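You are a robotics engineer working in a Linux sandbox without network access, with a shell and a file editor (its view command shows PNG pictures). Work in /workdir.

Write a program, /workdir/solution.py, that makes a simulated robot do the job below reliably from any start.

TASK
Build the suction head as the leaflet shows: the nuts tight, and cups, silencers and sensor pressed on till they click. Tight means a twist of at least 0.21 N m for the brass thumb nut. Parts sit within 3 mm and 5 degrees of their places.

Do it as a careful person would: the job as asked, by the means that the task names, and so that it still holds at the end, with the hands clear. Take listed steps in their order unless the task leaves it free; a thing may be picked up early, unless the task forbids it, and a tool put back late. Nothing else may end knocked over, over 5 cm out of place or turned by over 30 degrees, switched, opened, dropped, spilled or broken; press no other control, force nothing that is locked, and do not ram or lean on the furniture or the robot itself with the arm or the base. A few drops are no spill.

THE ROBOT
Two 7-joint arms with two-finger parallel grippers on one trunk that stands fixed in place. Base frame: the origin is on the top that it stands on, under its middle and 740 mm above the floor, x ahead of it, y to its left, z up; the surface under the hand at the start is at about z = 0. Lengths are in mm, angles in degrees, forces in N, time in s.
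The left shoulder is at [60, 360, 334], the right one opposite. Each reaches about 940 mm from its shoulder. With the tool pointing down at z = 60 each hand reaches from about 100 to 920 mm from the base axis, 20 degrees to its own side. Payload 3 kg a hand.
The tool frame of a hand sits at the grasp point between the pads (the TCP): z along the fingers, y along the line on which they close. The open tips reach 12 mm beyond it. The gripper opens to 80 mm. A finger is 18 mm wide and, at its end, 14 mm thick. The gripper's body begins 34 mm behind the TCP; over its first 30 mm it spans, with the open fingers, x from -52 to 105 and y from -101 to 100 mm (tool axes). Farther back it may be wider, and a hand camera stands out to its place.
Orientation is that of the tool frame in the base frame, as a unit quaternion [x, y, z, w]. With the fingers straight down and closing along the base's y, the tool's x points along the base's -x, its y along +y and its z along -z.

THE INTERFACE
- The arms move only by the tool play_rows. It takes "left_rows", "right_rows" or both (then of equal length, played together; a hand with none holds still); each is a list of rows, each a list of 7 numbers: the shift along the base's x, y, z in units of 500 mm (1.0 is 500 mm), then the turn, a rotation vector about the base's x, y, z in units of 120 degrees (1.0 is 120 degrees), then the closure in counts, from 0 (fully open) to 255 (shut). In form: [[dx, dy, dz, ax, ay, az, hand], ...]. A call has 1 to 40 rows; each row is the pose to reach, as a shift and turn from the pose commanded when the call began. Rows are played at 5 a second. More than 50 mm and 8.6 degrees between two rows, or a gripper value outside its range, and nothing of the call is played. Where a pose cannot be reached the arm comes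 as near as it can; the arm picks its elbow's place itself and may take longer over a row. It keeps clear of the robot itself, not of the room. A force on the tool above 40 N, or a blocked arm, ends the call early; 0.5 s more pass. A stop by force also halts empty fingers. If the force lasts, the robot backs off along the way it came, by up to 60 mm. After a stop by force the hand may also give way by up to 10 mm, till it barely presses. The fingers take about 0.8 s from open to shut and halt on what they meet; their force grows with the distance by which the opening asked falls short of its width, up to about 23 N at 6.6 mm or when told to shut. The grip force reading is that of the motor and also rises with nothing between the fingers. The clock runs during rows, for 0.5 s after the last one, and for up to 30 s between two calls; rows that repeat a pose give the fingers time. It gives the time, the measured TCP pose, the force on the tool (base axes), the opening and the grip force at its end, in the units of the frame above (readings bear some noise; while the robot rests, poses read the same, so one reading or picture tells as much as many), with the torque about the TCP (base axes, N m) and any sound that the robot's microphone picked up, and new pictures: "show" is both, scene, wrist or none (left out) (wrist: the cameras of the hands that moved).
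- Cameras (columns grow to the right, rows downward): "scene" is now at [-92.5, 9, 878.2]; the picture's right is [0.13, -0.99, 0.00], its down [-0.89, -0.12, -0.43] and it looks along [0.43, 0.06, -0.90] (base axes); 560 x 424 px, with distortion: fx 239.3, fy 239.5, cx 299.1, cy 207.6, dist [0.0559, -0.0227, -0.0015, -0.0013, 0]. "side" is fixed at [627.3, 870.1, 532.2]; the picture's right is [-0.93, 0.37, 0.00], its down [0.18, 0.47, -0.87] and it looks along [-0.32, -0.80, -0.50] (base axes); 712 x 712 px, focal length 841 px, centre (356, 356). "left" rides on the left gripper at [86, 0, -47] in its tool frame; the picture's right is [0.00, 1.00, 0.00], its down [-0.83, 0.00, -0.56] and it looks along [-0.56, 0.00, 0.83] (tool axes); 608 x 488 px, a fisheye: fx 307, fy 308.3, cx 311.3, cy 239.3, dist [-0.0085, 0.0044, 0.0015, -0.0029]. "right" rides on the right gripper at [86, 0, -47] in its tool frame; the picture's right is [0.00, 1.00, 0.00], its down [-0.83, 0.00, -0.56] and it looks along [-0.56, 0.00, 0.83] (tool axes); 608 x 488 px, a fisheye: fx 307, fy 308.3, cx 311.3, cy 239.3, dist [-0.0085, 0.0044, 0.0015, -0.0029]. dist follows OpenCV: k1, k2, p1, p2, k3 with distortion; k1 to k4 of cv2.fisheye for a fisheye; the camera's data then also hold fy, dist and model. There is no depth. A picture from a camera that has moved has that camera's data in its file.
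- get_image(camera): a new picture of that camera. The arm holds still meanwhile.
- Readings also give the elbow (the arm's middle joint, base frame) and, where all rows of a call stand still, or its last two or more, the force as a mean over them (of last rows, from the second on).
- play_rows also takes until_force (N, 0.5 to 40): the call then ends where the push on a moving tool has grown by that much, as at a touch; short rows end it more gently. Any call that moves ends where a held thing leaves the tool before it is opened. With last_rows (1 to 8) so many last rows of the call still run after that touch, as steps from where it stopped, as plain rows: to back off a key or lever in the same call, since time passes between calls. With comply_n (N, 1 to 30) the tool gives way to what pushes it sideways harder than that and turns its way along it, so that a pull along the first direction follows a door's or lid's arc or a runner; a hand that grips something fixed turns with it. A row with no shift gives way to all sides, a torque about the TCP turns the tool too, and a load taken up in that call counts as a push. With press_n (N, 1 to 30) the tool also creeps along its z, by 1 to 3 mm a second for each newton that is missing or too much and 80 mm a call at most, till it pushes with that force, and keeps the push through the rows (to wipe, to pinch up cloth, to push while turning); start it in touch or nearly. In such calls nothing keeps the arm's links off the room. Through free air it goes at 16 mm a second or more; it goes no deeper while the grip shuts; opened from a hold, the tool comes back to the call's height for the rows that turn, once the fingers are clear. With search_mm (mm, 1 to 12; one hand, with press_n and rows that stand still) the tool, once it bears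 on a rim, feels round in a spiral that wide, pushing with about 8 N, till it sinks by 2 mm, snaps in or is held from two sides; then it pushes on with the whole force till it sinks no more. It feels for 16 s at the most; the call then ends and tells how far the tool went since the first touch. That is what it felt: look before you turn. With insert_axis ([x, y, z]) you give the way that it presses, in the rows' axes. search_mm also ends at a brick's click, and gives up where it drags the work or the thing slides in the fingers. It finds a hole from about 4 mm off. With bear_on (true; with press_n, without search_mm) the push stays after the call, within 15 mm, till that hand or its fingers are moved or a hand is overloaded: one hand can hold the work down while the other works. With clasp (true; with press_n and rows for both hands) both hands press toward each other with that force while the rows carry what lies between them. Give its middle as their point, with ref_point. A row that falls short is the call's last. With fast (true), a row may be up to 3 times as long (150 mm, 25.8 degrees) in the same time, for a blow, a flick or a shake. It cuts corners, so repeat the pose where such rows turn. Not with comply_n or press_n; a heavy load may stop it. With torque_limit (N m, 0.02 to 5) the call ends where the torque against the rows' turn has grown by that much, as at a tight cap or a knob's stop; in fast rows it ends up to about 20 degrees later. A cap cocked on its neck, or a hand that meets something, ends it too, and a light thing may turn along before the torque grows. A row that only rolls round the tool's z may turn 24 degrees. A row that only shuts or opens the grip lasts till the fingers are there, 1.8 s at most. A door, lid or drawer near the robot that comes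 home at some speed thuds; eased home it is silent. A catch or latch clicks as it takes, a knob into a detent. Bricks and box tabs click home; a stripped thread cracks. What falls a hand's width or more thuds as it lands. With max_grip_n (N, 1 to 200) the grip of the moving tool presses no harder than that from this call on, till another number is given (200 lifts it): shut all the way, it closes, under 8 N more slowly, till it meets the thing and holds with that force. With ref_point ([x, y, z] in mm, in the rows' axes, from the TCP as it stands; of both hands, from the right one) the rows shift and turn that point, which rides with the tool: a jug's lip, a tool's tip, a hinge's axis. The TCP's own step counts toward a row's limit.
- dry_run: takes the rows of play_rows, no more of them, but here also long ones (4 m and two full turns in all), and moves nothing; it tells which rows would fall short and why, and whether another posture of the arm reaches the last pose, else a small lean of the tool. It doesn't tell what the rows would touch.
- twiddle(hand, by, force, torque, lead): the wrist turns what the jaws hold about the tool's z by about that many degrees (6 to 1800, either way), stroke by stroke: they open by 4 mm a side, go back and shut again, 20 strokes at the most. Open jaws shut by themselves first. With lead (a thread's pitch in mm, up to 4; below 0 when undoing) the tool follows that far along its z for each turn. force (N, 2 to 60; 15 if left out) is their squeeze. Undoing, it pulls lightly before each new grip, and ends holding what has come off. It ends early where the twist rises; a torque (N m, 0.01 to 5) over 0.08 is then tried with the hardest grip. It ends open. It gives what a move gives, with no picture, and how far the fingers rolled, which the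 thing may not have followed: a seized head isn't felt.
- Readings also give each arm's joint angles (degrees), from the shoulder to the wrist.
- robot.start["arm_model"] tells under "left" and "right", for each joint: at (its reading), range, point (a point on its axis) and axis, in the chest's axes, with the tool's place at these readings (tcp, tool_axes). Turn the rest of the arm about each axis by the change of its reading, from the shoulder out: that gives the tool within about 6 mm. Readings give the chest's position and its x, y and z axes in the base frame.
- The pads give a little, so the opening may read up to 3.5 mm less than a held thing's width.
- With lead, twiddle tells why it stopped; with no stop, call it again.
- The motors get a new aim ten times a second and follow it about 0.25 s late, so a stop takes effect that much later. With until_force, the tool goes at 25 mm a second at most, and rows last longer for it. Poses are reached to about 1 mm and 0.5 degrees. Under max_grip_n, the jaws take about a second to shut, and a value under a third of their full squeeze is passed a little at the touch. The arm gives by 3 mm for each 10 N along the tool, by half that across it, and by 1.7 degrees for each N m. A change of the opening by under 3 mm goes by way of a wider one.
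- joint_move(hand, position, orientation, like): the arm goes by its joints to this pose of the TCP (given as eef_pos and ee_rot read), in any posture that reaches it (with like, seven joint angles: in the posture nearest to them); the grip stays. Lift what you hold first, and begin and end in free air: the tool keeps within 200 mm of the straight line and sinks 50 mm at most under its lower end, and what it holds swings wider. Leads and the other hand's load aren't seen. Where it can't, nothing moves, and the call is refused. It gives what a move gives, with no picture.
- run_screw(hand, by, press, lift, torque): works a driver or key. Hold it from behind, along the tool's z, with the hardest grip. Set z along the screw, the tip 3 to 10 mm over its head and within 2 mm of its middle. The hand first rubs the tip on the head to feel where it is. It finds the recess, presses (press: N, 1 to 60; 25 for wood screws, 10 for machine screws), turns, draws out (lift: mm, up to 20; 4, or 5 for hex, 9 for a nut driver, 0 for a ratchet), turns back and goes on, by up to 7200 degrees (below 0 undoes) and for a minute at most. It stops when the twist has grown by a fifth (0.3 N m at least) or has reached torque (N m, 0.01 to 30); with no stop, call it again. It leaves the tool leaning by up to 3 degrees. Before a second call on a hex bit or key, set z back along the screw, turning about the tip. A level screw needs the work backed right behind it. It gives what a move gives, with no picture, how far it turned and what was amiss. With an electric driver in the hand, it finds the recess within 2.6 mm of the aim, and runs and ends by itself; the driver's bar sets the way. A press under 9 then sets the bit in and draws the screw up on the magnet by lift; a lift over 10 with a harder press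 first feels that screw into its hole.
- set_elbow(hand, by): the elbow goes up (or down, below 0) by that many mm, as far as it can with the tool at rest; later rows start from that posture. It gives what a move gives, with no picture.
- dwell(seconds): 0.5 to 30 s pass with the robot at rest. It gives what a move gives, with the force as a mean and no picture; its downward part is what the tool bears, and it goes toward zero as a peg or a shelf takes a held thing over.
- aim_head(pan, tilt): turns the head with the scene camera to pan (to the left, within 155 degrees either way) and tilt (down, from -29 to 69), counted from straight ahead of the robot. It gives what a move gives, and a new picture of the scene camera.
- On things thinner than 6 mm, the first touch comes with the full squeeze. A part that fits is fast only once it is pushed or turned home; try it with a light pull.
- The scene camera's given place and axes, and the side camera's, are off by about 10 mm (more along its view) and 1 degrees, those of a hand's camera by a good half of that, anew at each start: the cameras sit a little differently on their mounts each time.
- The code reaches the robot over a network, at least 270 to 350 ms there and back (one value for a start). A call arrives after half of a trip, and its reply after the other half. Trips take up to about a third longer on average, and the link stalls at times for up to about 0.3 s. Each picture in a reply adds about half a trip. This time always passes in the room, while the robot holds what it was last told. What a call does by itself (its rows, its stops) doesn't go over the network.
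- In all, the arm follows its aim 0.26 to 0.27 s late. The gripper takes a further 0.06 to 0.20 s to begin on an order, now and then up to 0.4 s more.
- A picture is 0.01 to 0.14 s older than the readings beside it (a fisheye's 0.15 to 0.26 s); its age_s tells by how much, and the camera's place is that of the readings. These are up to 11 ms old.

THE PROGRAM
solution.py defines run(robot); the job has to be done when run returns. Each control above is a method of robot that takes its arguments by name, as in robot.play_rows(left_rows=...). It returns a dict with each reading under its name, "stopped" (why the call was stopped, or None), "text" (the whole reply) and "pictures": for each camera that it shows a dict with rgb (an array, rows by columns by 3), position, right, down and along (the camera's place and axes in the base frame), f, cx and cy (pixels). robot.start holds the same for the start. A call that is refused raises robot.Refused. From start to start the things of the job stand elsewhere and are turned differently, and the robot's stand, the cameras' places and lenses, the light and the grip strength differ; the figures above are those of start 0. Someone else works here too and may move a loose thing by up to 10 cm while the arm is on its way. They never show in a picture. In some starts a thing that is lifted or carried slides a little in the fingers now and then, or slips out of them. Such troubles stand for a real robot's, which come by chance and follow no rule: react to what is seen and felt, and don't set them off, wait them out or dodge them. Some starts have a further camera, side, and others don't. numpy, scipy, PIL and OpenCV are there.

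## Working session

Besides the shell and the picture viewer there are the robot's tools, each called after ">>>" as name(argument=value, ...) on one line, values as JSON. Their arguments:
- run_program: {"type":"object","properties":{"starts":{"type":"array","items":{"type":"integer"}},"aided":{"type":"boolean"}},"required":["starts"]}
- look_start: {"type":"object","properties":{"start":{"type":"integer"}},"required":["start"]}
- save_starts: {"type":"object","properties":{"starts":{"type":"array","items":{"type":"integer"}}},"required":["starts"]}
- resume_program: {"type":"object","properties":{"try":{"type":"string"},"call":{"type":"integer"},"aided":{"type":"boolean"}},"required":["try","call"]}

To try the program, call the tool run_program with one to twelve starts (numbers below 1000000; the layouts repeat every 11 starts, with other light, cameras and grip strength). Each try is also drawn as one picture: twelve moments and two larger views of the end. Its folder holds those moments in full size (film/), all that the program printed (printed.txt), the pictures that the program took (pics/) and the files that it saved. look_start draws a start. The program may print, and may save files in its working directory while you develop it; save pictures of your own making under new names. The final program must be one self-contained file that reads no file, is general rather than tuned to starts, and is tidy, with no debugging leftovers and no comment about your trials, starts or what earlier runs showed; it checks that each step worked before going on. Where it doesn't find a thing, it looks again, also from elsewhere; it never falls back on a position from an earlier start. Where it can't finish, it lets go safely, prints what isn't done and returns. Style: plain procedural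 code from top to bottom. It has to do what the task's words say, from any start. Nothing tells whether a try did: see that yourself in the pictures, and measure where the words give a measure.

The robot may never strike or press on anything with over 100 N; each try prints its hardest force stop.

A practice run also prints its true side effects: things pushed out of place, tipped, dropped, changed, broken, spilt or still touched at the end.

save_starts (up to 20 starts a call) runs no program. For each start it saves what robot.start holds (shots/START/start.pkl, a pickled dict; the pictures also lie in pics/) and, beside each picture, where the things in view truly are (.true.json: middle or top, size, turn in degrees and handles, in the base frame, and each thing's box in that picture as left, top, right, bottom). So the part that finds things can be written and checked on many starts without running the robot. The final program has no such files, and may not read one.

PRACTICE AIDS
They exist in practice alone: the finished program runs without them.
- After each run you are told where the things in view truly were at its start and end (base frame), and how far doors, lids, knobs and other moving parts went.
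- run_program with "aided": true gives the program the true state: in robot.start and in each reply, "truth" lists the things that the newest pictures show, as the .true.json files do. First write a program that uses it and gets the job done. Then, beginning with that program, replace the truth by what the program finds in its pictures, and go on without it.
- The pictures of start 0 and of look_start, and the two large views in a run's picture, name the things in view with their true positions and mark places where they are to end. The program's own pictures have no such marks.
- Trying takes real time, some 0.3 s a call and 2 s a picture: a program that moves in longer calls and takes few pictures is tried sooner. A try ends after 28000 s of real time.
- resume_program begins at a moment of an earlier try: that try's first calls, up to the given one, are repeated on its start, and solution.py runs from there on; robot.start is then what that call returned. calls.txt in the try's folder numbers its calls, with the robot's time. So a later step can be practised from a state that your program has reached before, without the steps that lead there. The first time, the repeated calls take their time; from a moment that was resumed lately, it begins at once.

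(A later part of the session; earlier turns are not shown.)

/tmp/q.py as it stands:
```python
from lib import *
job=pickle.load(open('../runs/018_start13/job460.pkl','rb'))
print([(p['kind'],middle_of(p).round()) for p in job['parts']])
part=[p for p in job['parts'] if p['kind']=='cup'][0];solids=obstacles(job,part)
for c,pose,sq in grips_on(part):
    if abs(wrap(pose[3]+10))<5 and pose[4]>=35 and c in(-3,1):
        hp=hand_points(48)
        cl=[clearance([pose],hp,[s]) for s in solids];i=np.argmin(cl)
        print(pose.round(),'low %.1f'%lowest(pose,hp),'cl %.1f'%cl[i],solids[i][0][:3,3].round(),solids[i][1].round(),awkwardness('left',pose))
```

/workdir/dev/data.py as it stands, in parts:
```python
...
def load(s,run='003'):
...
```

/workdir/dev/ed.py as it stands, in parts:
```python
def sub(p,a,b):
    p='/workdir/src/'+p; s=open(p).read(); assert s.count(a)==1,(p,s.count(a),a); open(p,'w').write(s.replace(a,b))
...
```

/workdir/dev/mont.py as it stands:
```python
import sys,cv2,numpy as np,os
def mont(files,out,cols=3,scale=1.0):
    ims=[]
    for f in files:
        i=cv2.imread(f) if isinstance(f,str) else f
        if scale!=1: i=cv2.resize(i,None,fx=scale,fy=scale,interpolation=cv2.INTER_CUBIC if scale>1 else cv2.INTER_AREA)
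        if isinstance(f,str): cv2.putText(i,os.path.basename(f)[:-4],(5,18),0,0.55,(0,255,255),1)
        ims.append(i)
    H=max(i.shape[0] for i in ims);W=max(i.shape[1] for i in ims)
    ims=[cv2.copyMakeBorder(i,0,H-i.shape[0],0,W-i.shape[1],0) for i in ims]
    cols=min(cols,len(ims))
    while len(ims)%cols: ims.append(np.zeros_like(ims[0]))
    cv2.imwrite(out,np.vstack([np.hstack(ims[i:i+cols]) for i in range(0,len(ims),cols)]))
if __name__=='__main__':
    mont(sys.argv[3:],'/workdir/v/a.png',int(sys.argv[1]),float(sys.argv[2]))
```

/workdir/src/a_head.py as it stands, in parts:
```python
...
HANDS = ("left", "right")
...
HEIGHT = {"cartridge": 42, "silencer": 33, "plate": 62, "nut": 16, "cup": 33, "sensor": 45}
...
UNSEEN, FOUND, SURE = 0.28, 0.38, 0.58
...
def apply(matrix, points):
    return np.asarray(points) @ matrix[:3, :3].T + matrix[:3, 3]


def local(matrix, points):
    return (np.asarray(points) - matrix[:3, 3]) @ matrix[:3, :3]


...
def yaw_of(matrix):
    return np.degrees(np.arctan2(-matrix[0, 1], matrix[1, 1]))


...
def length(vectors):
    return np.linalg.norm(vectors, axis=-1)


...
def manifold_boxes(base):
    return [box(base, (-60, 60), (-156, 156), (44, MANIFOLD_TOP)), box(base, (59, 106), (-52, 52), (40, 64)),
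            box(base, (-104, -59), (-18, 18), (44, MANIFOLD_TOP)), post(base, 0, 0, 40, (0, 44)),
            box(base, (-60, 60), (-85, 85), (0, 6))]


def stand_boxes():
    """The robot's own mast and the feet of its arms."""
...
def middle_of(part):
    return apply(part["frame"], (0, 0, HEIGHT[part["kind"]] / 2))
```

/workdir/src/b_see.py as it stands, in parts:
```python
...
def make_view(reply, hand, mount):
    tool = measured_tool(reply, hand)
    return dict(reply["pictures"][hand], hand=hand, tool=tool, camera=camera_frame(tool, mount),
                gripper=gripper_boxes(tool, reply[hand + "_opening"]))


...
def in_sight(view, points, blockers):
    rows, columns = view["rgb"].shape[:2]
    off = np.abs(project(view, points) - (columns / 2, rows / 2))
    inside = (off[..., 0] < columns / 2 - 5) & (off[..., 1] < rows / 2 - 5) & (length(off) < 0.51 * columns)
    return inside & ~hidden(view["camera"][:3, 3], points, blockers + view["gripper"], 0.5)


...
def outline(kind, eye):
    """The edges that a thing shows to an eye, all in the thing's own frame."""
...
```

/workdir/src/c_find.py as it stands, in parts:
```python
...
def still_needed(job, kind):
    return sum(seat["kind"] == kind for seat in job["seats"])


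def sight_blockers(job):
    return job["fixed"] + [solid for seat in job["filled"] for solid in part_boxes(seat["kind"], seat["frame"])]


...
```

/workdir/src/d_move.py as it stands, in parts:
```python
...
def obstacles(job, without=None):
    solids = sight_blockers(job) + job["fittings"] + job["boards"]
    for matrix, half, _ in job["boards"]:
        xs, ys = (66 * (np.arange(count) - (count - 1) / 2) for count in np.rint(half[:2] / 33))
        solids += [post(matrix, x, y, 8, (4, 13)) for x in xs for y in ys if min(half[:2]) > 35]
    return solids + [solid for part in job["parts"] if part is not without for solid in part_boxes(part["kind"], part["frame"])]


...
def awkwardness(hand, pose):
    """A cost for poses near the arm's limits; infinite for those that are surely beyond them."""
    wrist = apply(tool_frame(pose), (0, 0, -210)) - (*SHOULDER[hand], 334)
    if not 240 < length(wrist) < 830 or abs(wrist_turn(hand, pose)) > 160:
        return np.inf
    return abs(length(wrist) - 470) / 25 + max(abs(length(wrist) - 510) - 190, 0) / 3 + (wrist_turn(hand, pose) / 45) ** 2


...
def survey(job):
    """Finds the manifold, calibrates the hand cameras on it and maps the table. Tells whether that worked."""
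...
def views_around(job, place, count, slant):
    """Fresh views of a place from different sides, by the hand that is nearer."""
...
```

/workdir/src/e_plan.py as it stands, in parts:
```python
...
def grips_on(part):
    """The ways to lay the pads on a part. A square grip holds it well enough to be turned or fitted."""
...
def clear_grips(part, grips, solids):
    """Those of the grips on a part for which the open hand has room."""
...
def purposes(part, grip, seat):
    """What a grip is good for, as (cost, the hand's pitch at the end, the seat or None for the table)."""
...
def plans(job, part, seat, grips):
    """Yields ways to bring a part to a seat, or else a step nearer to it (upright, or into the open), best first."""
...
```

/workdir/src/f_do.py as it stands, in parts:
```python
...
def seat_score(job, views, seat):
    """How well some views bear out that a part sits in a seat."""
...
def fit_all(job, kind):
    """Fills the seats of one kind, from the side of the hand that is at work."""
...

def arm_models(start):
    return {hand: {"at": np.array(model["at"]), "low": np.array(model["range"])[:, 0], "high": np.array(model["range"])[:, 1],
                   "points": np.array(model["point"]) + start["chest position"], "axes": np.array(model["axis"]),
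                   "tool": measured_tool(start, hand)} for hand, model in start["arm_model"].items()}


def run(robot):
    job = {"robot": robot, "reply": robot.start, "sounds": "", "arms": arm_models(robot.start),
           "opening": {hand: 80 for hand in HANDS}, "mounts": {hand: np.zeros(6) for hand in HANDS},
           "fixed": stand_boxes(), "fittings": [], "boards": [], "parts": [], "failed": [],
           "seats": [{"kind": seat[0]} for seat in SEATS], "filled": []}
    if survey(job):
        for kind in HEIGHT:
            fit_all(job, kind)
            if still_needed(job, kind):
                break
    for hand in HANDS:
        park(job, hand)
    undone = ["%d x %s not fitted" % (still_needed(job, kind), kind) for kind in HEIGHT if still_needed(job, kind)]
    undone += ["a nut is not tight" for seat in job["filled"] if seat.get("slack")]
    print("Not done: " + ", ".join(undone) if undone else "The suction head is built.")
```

```bash
cd /workdir/dev; cat q.py; echo ------; cat t12.py; echo -----; cat x_log.py; echo -----; cat lib.py; echo ----; cat sm.py; ls ../runs
```

```text
from lib import *
job=pickle.load(open('../runs/019_start24/job.pkl','rb'));job['fixed']=stand_boxes()+manifold_boxes(job['base'])+job['fixed'][-2:]
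part=[p for p in job['parts'] if p['kind']=='cup' and p['tilt']][0];solids=obstacles(job,part)
def show(g,op):
    pose=g['pose'];hp=hand_points(op)
    cl=np.array([[clearance([backed_off(pose,b)],hp,[s]) for s in solids] for b in (0,15,30,50)])
    return cl.min(),(pose.round(),'low %.1f'%lowest(pose,hp),cl.min(1).round(1),[solids[i][0][:3,3].round().tolist() for i in set(cl.argmin(1))])
for g in grips_on(part):
    if abs(wrap(g['pose'][3]+10))<5 and g['pose'][4]>=50 and g['square']: print(*show(g,48)[1])
part=[p for p in job['parts'] if p['kind']=='sensor'][0];solids=obstacles(job,part)
R=[show(g,21) for g in edge_grips_on(part) if abs(wrap(2*(g['pose'][3]+55)))<24]
for r in sorted(R,key=lambda r:-r[0])[:6]: print(*r[1])
------
from lib import *
J=pickle.load(open('jobs2.pkl','rb'))
def bring(job,part,seat):
    kind=part['kind'];base=job['base']
    t=time.time();plan=next(itertools.chain(plans(job,part,seat,grips_on(part)),plans(job,part,seat,edge_grips_on(part))),None);dt=time.time()-t
    d='%d %s%s %s rel %s t%d y%d %.1fs '%(s,'' if seat else 'EARLY ',kind,middle_of(part).round(),local(base,middle_of(part))[:2].round(),part['tilt'],yaw_of(part['frame']),dt)
    if plan is None: print(d,'NO PLAN',len(clear_grips(part,grips_on(part)+edge_grips_on(part),obstacles(job,part))));return False
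    end=plan['finish'][0]
    if plan['cost']>55 or not plan['seat'] or plan['grip']['pose'][4] or dt>5: print(d,plan['hand'][0],'cost %d'%plan['cost'],'grip',plan['grip']['pose'][2:].round(),'slide',(plan['carry'][5]-plan['grip']['pose'])[:2].round(),'end',end.round(),'seat' if plan['seat'] else 'table',flush=True)
    forget(job,part)
    if plan['seat']: job['seats']=[q for q in job['seats'] if q is not seat];job['filled'].append(seat)
    else:
        m=tool_frame(end)@plan['grip']['held'];c=apply(m,(0,0,HEIGHT[kind]/2));up=m[2,2]>0.9
        job['parts'].append(mkpart(kind,c[0],c[1],0,yaw_of(m) if up else np.degrees(np.arctan2(m[1,2],m[0,2])),0 if up else TILT_WHEN_LYING[kind]))
    return True
import lib;lib.bring=bring
for s in map(int,sys.argv[1].split(',')):
    job=J[s];job['fixed']=stand_boxes()+manifold_boxes(job['base'])+job['fixed'][-2:];T0=time.time()
    for kind in HEIGHT: fit_all(job,kind)
    print(s,'total %.0f'%(time.time()-T0),[q['kind'] for q in job['seats']])
-----
import pickle as _pk, time as _tm, traceback as _tb
_L={'calls':[],'n':0,'job':None,'depth':0}
def _say(*a): print(*a,file=open('log.txt','a'))
def _s(x):
    if isinstance(x,dict):
        if 'robot' in x: return ''
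        if 'kind' in x and 'frame' in x: return '%s@%s%s%s'%(x['kind'],np.round(middle_of(x),1).tolist(),' t%d'%x['tilt'] if x.get('tilt') else '',' s%.2f'%x['score'] if 'score' in x else '')
        if 'approach' in x: return 'plan(%s %s grip %s end %s)'%(x['hand'],'seat' if x['seat'] else 'table',np.round(x['grip']['pose'],1).tolist(),np.round(x['finish'][0],1).tolist())
        if 'held' in x: return 'grip(held %s)'%np.round(x['held'][:3,3],1).tolist()
        return ''
    if isinstance(x,np.ndarray): return str(np.round(x,1).tolist()) if x.size<8 else ''
    if isinstance(x,(float,np.floating)): return '%.2f'%x
    if isinstance(x,(tuple,list)): return '('+' '.join(_s(y) for y in x[:8])+')'
    return str(x)
class _Proxy:
    def __init__(s,r): s.r=r; s.start=r.start; s.Refused=r.Refused; s.keep('start',{},r.start)
    def keep(s,name,kw,r):
        q={k:v for k,v in r.items() if k not in('pictures','text')}; q['pictures']={c:{k:v for k,v in p.items() if k!='rgb'} for c,p in r.get('pictures',{}).items()}
        _L['calls'].append((_L['n'],name,kw,q))
    def __getattr__(s,name):
        def f(**kw):
            _L['n']+=1
            try: r=getattr(s.r,name)(**kw)
            except s.Refused as e: _say('  '*_L['depth']+'#%d'%_L['n'],name,'REFUSED',e); raise
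            s.keep(name,kw,r); h='left' if 'left_rows' in kw else 'right'
            o={k:v for k,v in kw.items() if not k.endswith('_rows') and k not in('show','insert_axis')}
            if name=='play_rows':
                T=measured_tool(r,h)
                _say('  '*_L['depth']+'#%d t%.0f'%(_L['n'],r['time_s']),h[0],len(kw[h+'_rows']),o or '',r[h+'_eef_pos'],'%.1f %.1f'%(yaw_of(T),wrap(tilt_of(T)-180)),'op',r[h+'_opening'],'F',r[h+'_ft_force'],'M%.2f'%r[h+'_moment'][2] if abs(r[h+'_moment'][2])>0.09 else '',(r['stopped'] or '')[11:70],r.get('heard',''),r.get('the %s tool went since the first touch'%h,''),'PIC' if r['pictures'] else '')
            elif name=='joint_move': _say('  '*_L['depth']+'#%d'%_L['n'],name,kw['hand'],r[kw['hand']+'_eef_pos'],r[kw['hand']+'_joint angles'],r['stopped'])
            elif name=='dry_run' and 'every' not in r['text']: _say('  '*_L['depth']+'#%d'%_L['n'],r['text'][:200])
            return r
        return f
def _trace(name):
    g=globals()[name]
    def f(*a,**k):
        if a and isinstance(a[0],dict) and 'robot' in a[0] and _L['job'] is None: _L['job']=a[0]
        if name=='bring': _pk.dump({k:({q:w for q,w in v.items() if q!='pictures'} if k=='reply' else v) for k,v in a[0].items() if k!='robot'},open('job%03d.pkl'%_L['n'],'wb'))
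        _say('  '*_L['depth']+'>',name,*[_s(x) for x in a]); _L['depth']+=1; t=_tm.process_time()
        try: r=g(*a,**k)
        finally: _L['depth']-=1
        _say('  '*_L['depth']+'<',name,_s(r),'cpu %.1f'%(_tm.process_time()-t) if _tm.process_time()-t>1 else '',_s(a[1]) if name=='take' else '')
        if name in('survey','look_again','search_everywhere'): _say('  '*_L['depth']+'PARTS',[_s(p) for p in a[0]['parts']],'missing',missing_kinds(a[0]))
        if name=='survey' and r: _say('BASE',a[0]['base'][:3,3],yaw_of(a[0]['base']),a[0]['mounts'])
        if name=='is_seen_in': _say('  '*_L['depth']+'SEAT',a[2]['kind'],_s(match(a[2]['kind'],[a[1]],sight_blockers(a[0]),lambda n:a[2]['frame']@frame(n),(0,0,0),(1,1,1),2)))
        return r
    globals()[name]=f
for _n in 'survey look_again search_everywhere choose_plan take set_down put_aside press_in start_thread tighten twist_nut gap_under_nut seat_score bring resists_pull seen_in_hand nudge final_check'.split():
    if _n in globals(): _trace(_n)
_run=run
def run(robot):
    try: _run(_Proxy(robot))
    except BaseException: _say(_tb.format_exc()); raise
    finally: _pk.dump(_L['calls'],open('calls.pkl','wb'))
-----
import glob,pickle,time,sys,os
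for _f in sorted(glob.glob('/workdir/src/[a-y]_*.py')): exec(compile(open(_f).read(),_f,'exec'))
np.set_printoptions(suppress=True,precision=2,linewidth=200)
from mont import mont
TRUE={0:(365,0),1:(365,200),2:(315,50),3:(365,0),4:(365,100),5:(365,0),6:(315,-100),7:(365,0),8:(365,-100),9:(365,-100),10:(365,-200),11:(365,0)}
KIND={'slotted side plate':'plate','ejector cartridge':'cartridge','suction cup':'cup','brass thumb nut':'nut','silencer':'silencer','carton sensor':'sensor'}
def load3(s,mounts=None):
    L=pickle.load(open(f'/workdir/runs/003_start{s}/log.pkl','rb'));V=[];tr={}
    for t,r in L:
        for h in HANDS:
            if h in r['pictures']: V.append(dict(make_view(r,h,np.zeros(6) if mounts is None else mounts[h]),tag=t))
        for x in r.get('truth',[]): tr[(x['name'],tuple(np.round(np.array(x['centre'])/5)))]=x
    return V,list(tr.values())
def draw(view,things,blockers=[],scale=1):
    im=cv2.resize(np.ascontiguousarray(view['rgb'][...,::-1]),None,fx=scale,fy=scale,interpolation=cv2.INTER_CUBIC)
    for k,m in things:
        p,_,s=outline(k,local(m,view['camera'][:3,3]));p=apply(m,p);ok=in_sight(view,p,blockers)
        for u,g in zip(project(view,p[ok]),s[ok]): cv2.circle(im,tuple(np.rint((u+.5)*scale-.5).astype(int)),1 if scale>1 else 0,(0,255,0) if g else (0,255,255),-1)
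    return im
def crop(view,things,blockers=[],size=300,mm=45):
    k,m=things[0];c=apply(m,(0,0,HEIGHT[k]/2));u=project(view,c);r=(mm*2 if k=='plate' else mm)*view['f']/length(c-view['camera'][:3,3]);sc=size/2/r
    im=draw(view,things,blockers,sc);return cv2.getRectSubPix(im,(size,size),tuple(float(a) for a in u*sc))
SEN={1:(407,-228),2:(396,-18),3:(421,-440),4:(155,-91),5:(529,-139),6:(430,-430),7:(240,-58),8:(262,-163),9:(532,-261),10:(458,-294),11:(232,-252)}
def arm_models(st):
    return {h:{"at":np.array(m["at"]),"low":np.array(m["range"])[:,0],"high":np.array(m["range"])[:,1],"points":np.array(m["point"])+st["chest position"],"axes":np.array(m["axis"]),"tool":measured_tool(st,h)} for h,m in st["arm_model"].items()}
def mkpart(k,x,y,g=0,yaw=0,tilt=0): return dict(kind=k,frame=resting_frame(k,x,y,g,yaw,tilt),numbers=np.array([x,y,yaw]),ground=g,tilt=tilt,score=1)
----
"""summary of anything unusual in a run's log"""
import sys,re,glob
for d in sys.argv[1:]:
  for f in sorted(glob.glob('/workdir/runs/%s*/log.txt'%d)):
    print('==',f.split('/')[-2]); n=0; out=[];sc={};cur=''
    for l in open(f):
        l=l.strip(); m=re.match(r'#(\d+)',l)
        if m: n=int(m.group(1))
        if l.startswith('> bring'): cur=l.split()[2].split('@')[0]
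        if l.startswith('< seat_score'): sc.setdefault(cur,[]).append(l.split()[2][1:])
        if l.startswith('> final_check'): cur='final'
        if l.startswith('< gap_under'): sc.setdefault('gap',[]).append(l.split()[2][:-1])
        if 'search_mm' in l: sc.setdefault('search',[]).append('%s#%d'%(cur[:3],n))
        if 'joint_move' in l: sc.setdefault('jm',[]).append(str(n))
        if l.startswith('< choose_plan plan') and 'table' in l: sc.setdefault('table',[]).append('%s#%d'%(cur[:3],n))
        if re.match(r'< (take None|choose_plan None|press_in False|start_thread False|tighten False|survey False)|> (look_again|put_aside|search_ev|nudge)',l) or re.search(r'REFUSED|passed its limit|blocked|thud|crack|pop|Traceback|left the|slip|no longer',l):
            l=re.sub(r' \((left|right) hand\)','',l).replace(', ',' ').replace("'until_force'",'uf').replace('the force on the tool passed its limit','LIMIT')
            out.append('%d %s %s'%(n,cur[:4],re.sub(r'^#\d+ t\d+ ','',l)[:150]))
    print('; '.join(k+' '+' '.join(v) for k,v in sc.items())); print('\n'.join(out))
002_start0
003_start1
003_start10
003_start11
003_start2
003_start3
003_start4
003_start5
003_start6
003_start7
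003_start8
003_start9
004_start3
005_start3
006_start3
007_start3
008_start3
009_start3
010_start3
011_start3
012_start3
013_start3
014_start11
014_start3
014_start4
014_start7
014_start8
014_start9
015_start9
016_start7
017_start7
018_start13
018_start14
018_start21
019_start24
020_start24
021_start24
```

View /workdir/start0/pics/000_side.png

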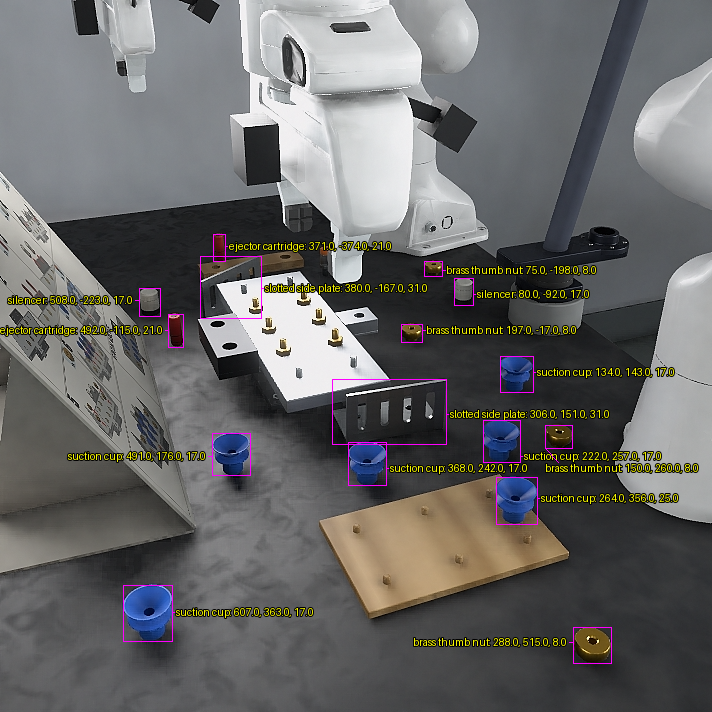

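```bash
cd /workdir/dev; cat > q.py <<'E'
from lib import *
job=pickle.load(open('../runs/019_start24/job.pkl','rb'));job['fixed']=stand_boxes()+manifold_boxes(job['base'])+job['fixed'][-2:]
part=[p for p in job['parts'] if p['kind']=='cup' and p['tilt']][0];solids=obstacles(job,part)
print(middle_of(part),yaw_of(part['frame']),[ (p['kind'],middle_of(p).round()) for p in job['parts'] if length(middle_of(p)-middle_of(part))<200])
G=clear_grips(part,grips_on(part),solids)
for g in G: print(g['pose'].round(),g['square'],round(g['cost']),g['opening'],[round(min(awkwardness(h,g['pose']),999)) for h in HANDS],[ (round(a),round(b)) for a,b,c in purposes(part,g,None)])
t=time.time()
for plan in itertools.islice(plans(job,part,job['seats'][-2],grips_on(part)),40):
    print(plan['hand'],round(plan['cost']),plan['grip']['pose'].round(),plan['finish'][0].round(),round(time.time()-t,1))
E
python q.py
```

```text
[184.69 335.76  16.4 ] 171.25 [('plate', array([177., 184.,  31.])), ('cup', array([348., 417.,  24.])), ('cup', array([ 41., 228.,  16.])), ('cup', array([185., 336.,  16.]))]
[173. 338.  22. 171. -25.] True 66 48 [999, 19] [(172, -25)]
[174. 337.  26. 171. -25.] True 45 48 [999, 19] [(172, -25)]
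[186. 336.  26. 171. -20.] True 57 44 [999, 18] [(170, -20)]
[186. 336.  26. 171. -15.] True 52 44 [999, 17] [(168, -15)]
[185. 336.  22. 351.  50.] True 76 48 [6, 37] [(185, 50)]
[188. 335.  25. 351.  50.] True 47 44 [6, 37] [(185, 50)]
left 244 [188. 335.  25. 351.  50.] [584. 528.  25. 330.  50.] 0.7
right 245 [186. 336.  26. 171. -15.] [ 540. -352.   26.   90.  -15.] 0.9
right 246 [174. 337.  26. 171. -25.] [ 540. -340.   26.   90.  -25.] 1.2
right 254 [186. 336.  26. 171. -20.] [ 540. -352.   26.   90.  -20.] 1.4
right 267 [173. 338.  22. 171. -25.] [ 540. -338.   22.   90.  -25.] 1.6
left 273 [185. 336.  22. 351.  50.] [581. 529.  22. 330.  50.] 1.8
right 280 [188. 335.  25. 351.  50.] [ 540. -354.   25.  270.   50.] 2.0
right 309 [185. 336.  22. 351.  50.] [ 540. -351.   22.  270.   50.] 2.3
```

```bash
cd /workdir/dev; cat t16.py; ls ../runs/018_start14 | head -50 | tr '\n' ' '; ls ../runs/018_start14/pics | head -20 | tr '\n' ' '; ls ../runs/018_start14/pics | wc -l; cat build.py; cat ed.py; cat lg.sh
```

```text
from lib import *
for run in sys.argv[1:]:
  for d in sorted(glob.glob(f'/workdir/runs/{run}_start*')):
    C=pickle.load(open(d+'/calls.pkl','rb'));out=[]
    last={};gr={}
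    for n,name,kw,r in C[1:]:
        if name!='play_rows' or ('left_rows' in kw and 'right_rows' in kw): continue
        h='left' if 'left_rows' in kw else 'right';rows=np.array(kw[h+'_rows']);T=measured_tool(r,h)
        tr=[t for t in r.get('truth',[]) if t['name'] in KIND] if r['pictures'] else []
        near=min(tr,key=lambda t:length(np.array(t['centre'])-apply(T,(0,0,10 if rows[-1,6]==255 else 55)))) if tr else None
        if rows[-1,6]<255:
            gr.pop(h,None)
            if near: last[h]=near
        elif h not in gr and h in last: gr[h]=(local(T,last[h]['centre']),last[h],T)
        elif near and h in gr:
            dlt=local(T,near['centre'])-gr[h][0]
            out.append((n,KIND[near['name']][:3],dlt.round(0).astype(int).tolist(),near['tilt']) if length(dlt)>1.8 or near['tilt']>1 else '.')
    print(d[-9:],*out)
calls.pkl calls.txt film film.png job013.pkl job023.pkl job035.pkl job047.pkl job058.pkl job069.pkl job080.pkl job100.pkl job102.pkl job187.pkl job198.pkl job365.pkl job432.pkl job478.pkl job488.pkl job501.pkl job512.pkl job524.pkl job548.pkl job559.pkl job573.pkl log.txt pics printed.txt solution.py 000_left.json 000_left.png 000_right.json 000_right.png 000_scene.json 000_scene.png 000_side.json 000_side.png 001_left.json 001_left.png 001_right.json 001_right.png 002_left.json 002_left.png 002_right.json 002_right.png 004_left.json 004_left.png 005_left.json 005_left.png 156
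import glob,sys
parts=[open(f).read().strip('\n') for f in sorted(glob.glob('/workdir/src/[a-y]_*.py'))]
for extra in sys.argv[1:]: parts.append(open('/workdir/dev/'+extra).read().strip('\n'))
open('/workdir/solution.py','w').write('\n\n\n'.join(parts)+'\n')
compile(open('/workdir/solution.py').read(),'solution.py','exec')
def sub(p,a,b):
    p='/workdir/src/'+p; s=open(p).read(); assert s.count(a)==1,(p,s.count(a),a); open(p,'w').write(s.replace(a,b))
def fn(p,name,new):
    import re
    p='/workdir/src/'+p; s=open(p).read(); i=s.index('def %s('%name) if s.startswith('def %s('%name) else s.index('\ndef %s('%name)+1
    m=re.search(r'\n\n\n',s[i:]); j=i+m.end() if m else len(s)
    open(p,'w').write(s[:i]+(new.strip('\n')+'\n\n\n' if new else '')+s[j:])
#!/bin/bash
# lg.sh run_start from to : compact log between call numbers
awk -v a=$2 -v b=$3 '{ if (match($0,/^ *#[0-9]+/)) { n=substr($0,RSTART,RLENGTH); gsub(/[ #]/,"",n); n=n+0 } if (n>=a && n<=b) print }' /workdir/runs/$1/log.txt | grep -v -E "PARTS|> choose_plan|> take|is_seen_in|< bring True|> resists" | sed -E "s/ \((left|right) hand\)//; s/the force on the tool changed by[a-z ;]*/FORCE /; s/it sank and bears again[a-z ,;]*/SANK /; s/the torque grew by[a-z ,;]*/TORQUE /; s/'until_force'/uf/; s/'torque_limit'/tl/; s/'press_n'/p/; s/'search_mm'/s/; s/^ +//; s/, / /g; s/ +/ /g" | cut -c1-${4:-170}
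```

```bash
cd /workdir/dev; cat >> lib.py <<'E'
def load_run(d):
    """calls with their pictures, and the job at or before each call"""
    d='/workdir/runs/'+d;C=pickle.load(open(d+'/calls.pkl','rb'))
    jobs={int(f[-7:-4]) if f[-8]=='b' else int(f[-8:-4]):pickle.load(open(f,'rb')) for f in glob.glob(d+'/job*.pkl')}
    mounts=jobs[min(jobs)]['mounts'];V=[]
    files={h:sorted(glob.glob(d+'/pics/*_%s.png'%h),key=lambda f:int(os.path.basename(f).split('_')[0])) for h in HANDS}
    for n,name,kw,r in C:
        if name!='get_image' and name!='dry_run': last=r
        for h in HANDS:
            if h in r['pictures']:
                f=files[h].pop(0);r['pictures'][h]['rgb']=np.ascontiguousarray(cv2.imread(f)[...,::-1])
                V.append(dict(make_view(dict(last,pictures=r['pictures']),h,mounts[h]),n=n,file=f,truth=r.get('truth'),opening=last[h+'_opening']))
    return C,jobs,V
E
cat > t17.py <<'E'
from lib import *
import collections
for d in sys.argv[1:]:
    C,jobs,V=load_run(d);ks=sorted(jobs);R=collections.defaultdict(list)
    for v in V:
        k=max([k for k in ks if k<v['n']],default=ks[0]);job=jobs[k];nx=jobs[min([q for q in ks if q>k],default=k)]
        for full,S in ((1,job['filled']),(0,nx['seats'] if nx is not job else [])):
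            for s in S:
                if length(v['camera'][:3,3]-middle_of(s))>330: continue
                others=dict(job,filled=[o for o in job['filled'] if o is not s]);p=apply(s['frame'],outline(s['kind'],local(s['frame'],v['camera'][:3,3]))[0])
                vis=in_sight(v,p,sight_blockers(others)).mean()
                if vis>0.5: R[s['kind'],full].append(seat_score(job,[v],s))
    print(d)
    for k in sorted(R): print(k,len(R[k]),np.percentile(R[k],[0,5,25,50,75,95,100]))
E
python t17.py 018_start14 018_start21 018_start13
```

```text
018_start14
('cartridge', 0) 3 [0.13 0.13 0.13 0.13 0.14 0.15 0.15]
('cup', 0) 162 [0.01 0.01 0.02 0.04 0.08 0.13 0.17]
('cup', 1) 32 [0.42 0.44 0.53 0.57 0.61 0.68 0.69]
('nut', 0) 65 [0.01 0.01 0.02 0.02 0.07 0.1  0.16]
('nut', 1) 26 [0.08 0.19 0.56 0.61 0.62 0.65 0.67]
('plate', 0) 22 [0.14 0.14 0.16 0.18 0.2  0.21 0.24]
('plate', 1) 14 [0.35 0.38 0.43 0.44 0.48 0.51 0.52]
('sensor', 0) 28 [0.02 0.03 0.06 0.07 0.09 0.15 0.16]
('silencer', 0) 19 [0.02 0.02 0.04 0.05 0.09 0.18 0.18]
('silencer', 1) 38 [0.17 0.25 0.56 0.65 0.69 0.75 0.76]
018_start21
('cartridge', 0) 4 [0.11 0.11 0.11 0.12 0.12 0.13 0.13]
('cup', 0) 154 [0.   0.01 0.02 0.04 0.08 0.12 0.17]
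('cup', 1) 33 [0.27 0.4  0.52 0.57 0.62 0.67 0.7 ]
('nut', 0) 56 [0.   0.01 0.01 0.02 0.03 0.06 0.1 ]
('nut', 1) 36 [0.12 0.35 0.53 0.61 0.62 0.67 0.68]
('plate', 0) 20 [0.14 0.15 0.18 0.19 0.21 0.23 0.24]
('plate', 1) 17 [0.28 0.33 0.43 0.46 0.5  0.56 0.59]
('sensor', 0) 25 [0.04 0.04 0.06 0.07 0.08 0.11 0.19]
('silencer', 0) 24 [0.02 0.03 0.05 0.08 0.11 0.18 0.23]
('silencer', 1) 37 [0.2  0.46 0.58 0.66 0.75 0.8  0.82]
018_start13
('cartridge', 0) 5 [0.11 0.11 0.12 0.13 0.14 0.15 0.15]
('cartridge', 1) 2 [0.51 0.51 0.51 0.51 0.51 0.52 0.52]
('cup', 0) 157 [0.   0.01 0.02 0.03 0.07 0.14 0.17]
('cup', 1) 17 [0.4  0.46 0.51 0.59 0.64 0.68 0.72]
('nut', 0) 65 [0.01 0.01 0.02 0.03 0.04 0.09 0.17]
('nut', 1) 21 [0.1  0.11 0.54 0.58 0.6  0.66 0.66]
('plate', 0) 18 [0.14 0.15 0.16 0.18 0.22 0.27 0.28]
('plate', 1) 15 [0.39 0.39 0.41 0.44 0.45 0.49 0.51]
('sensor', 0) 26 [0.03 0.04 0.05 0.07 0.08 0.09 0.09]
('silencer', 0) 20 [0.03 0.03 0.04 0.08 0.1  0.14 0.26]
('silencer', 1) 31 [0.12 0.27 0.53 0.68 0.75 0.76 0.8 ]
```

```bash
cd /workdir/dev; python - <<'E'
from ed import *
sub('f_do.py','''def arm_models(start):''','''def inspect(job):
    """Looks the head over, and takes up again each seat that its part is gone from. The silencers hide the cartridges."""
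    views = [view for y in (70, -70) for view in views_around(job, apply(job["base"], (0, y, 0)), 2, 20)]
    for seat in list(job["filled"]):
        if views and seat["kind"] != "cartridge" and seat_score(job, views, seat) < UNSEEN - 0.04:
            job["filled"] = [other for other in job["filled"] if other is not seat]
            job["seats"].append(seat)


def arm_models(start):''')
sub('f_do.py','''    if survey(job):
        for kind in HEIGHT:
            fit_all(job, kind)
            if still_needed(job, kind):
                break
''','''    for _ in range(3 if survey(job) else 0):
        for kind in HEIGHT:
            fit_all(job, kind)
            if still_needed(job, kind):
                break
        inspect(job)
        if not job["seats"]:
            break
''')
E
sed -i 's/final_check/inspect/g' x_log.py sm.py; cd ..; python dev/build.py x_log.py
```

```text
(no output)
```

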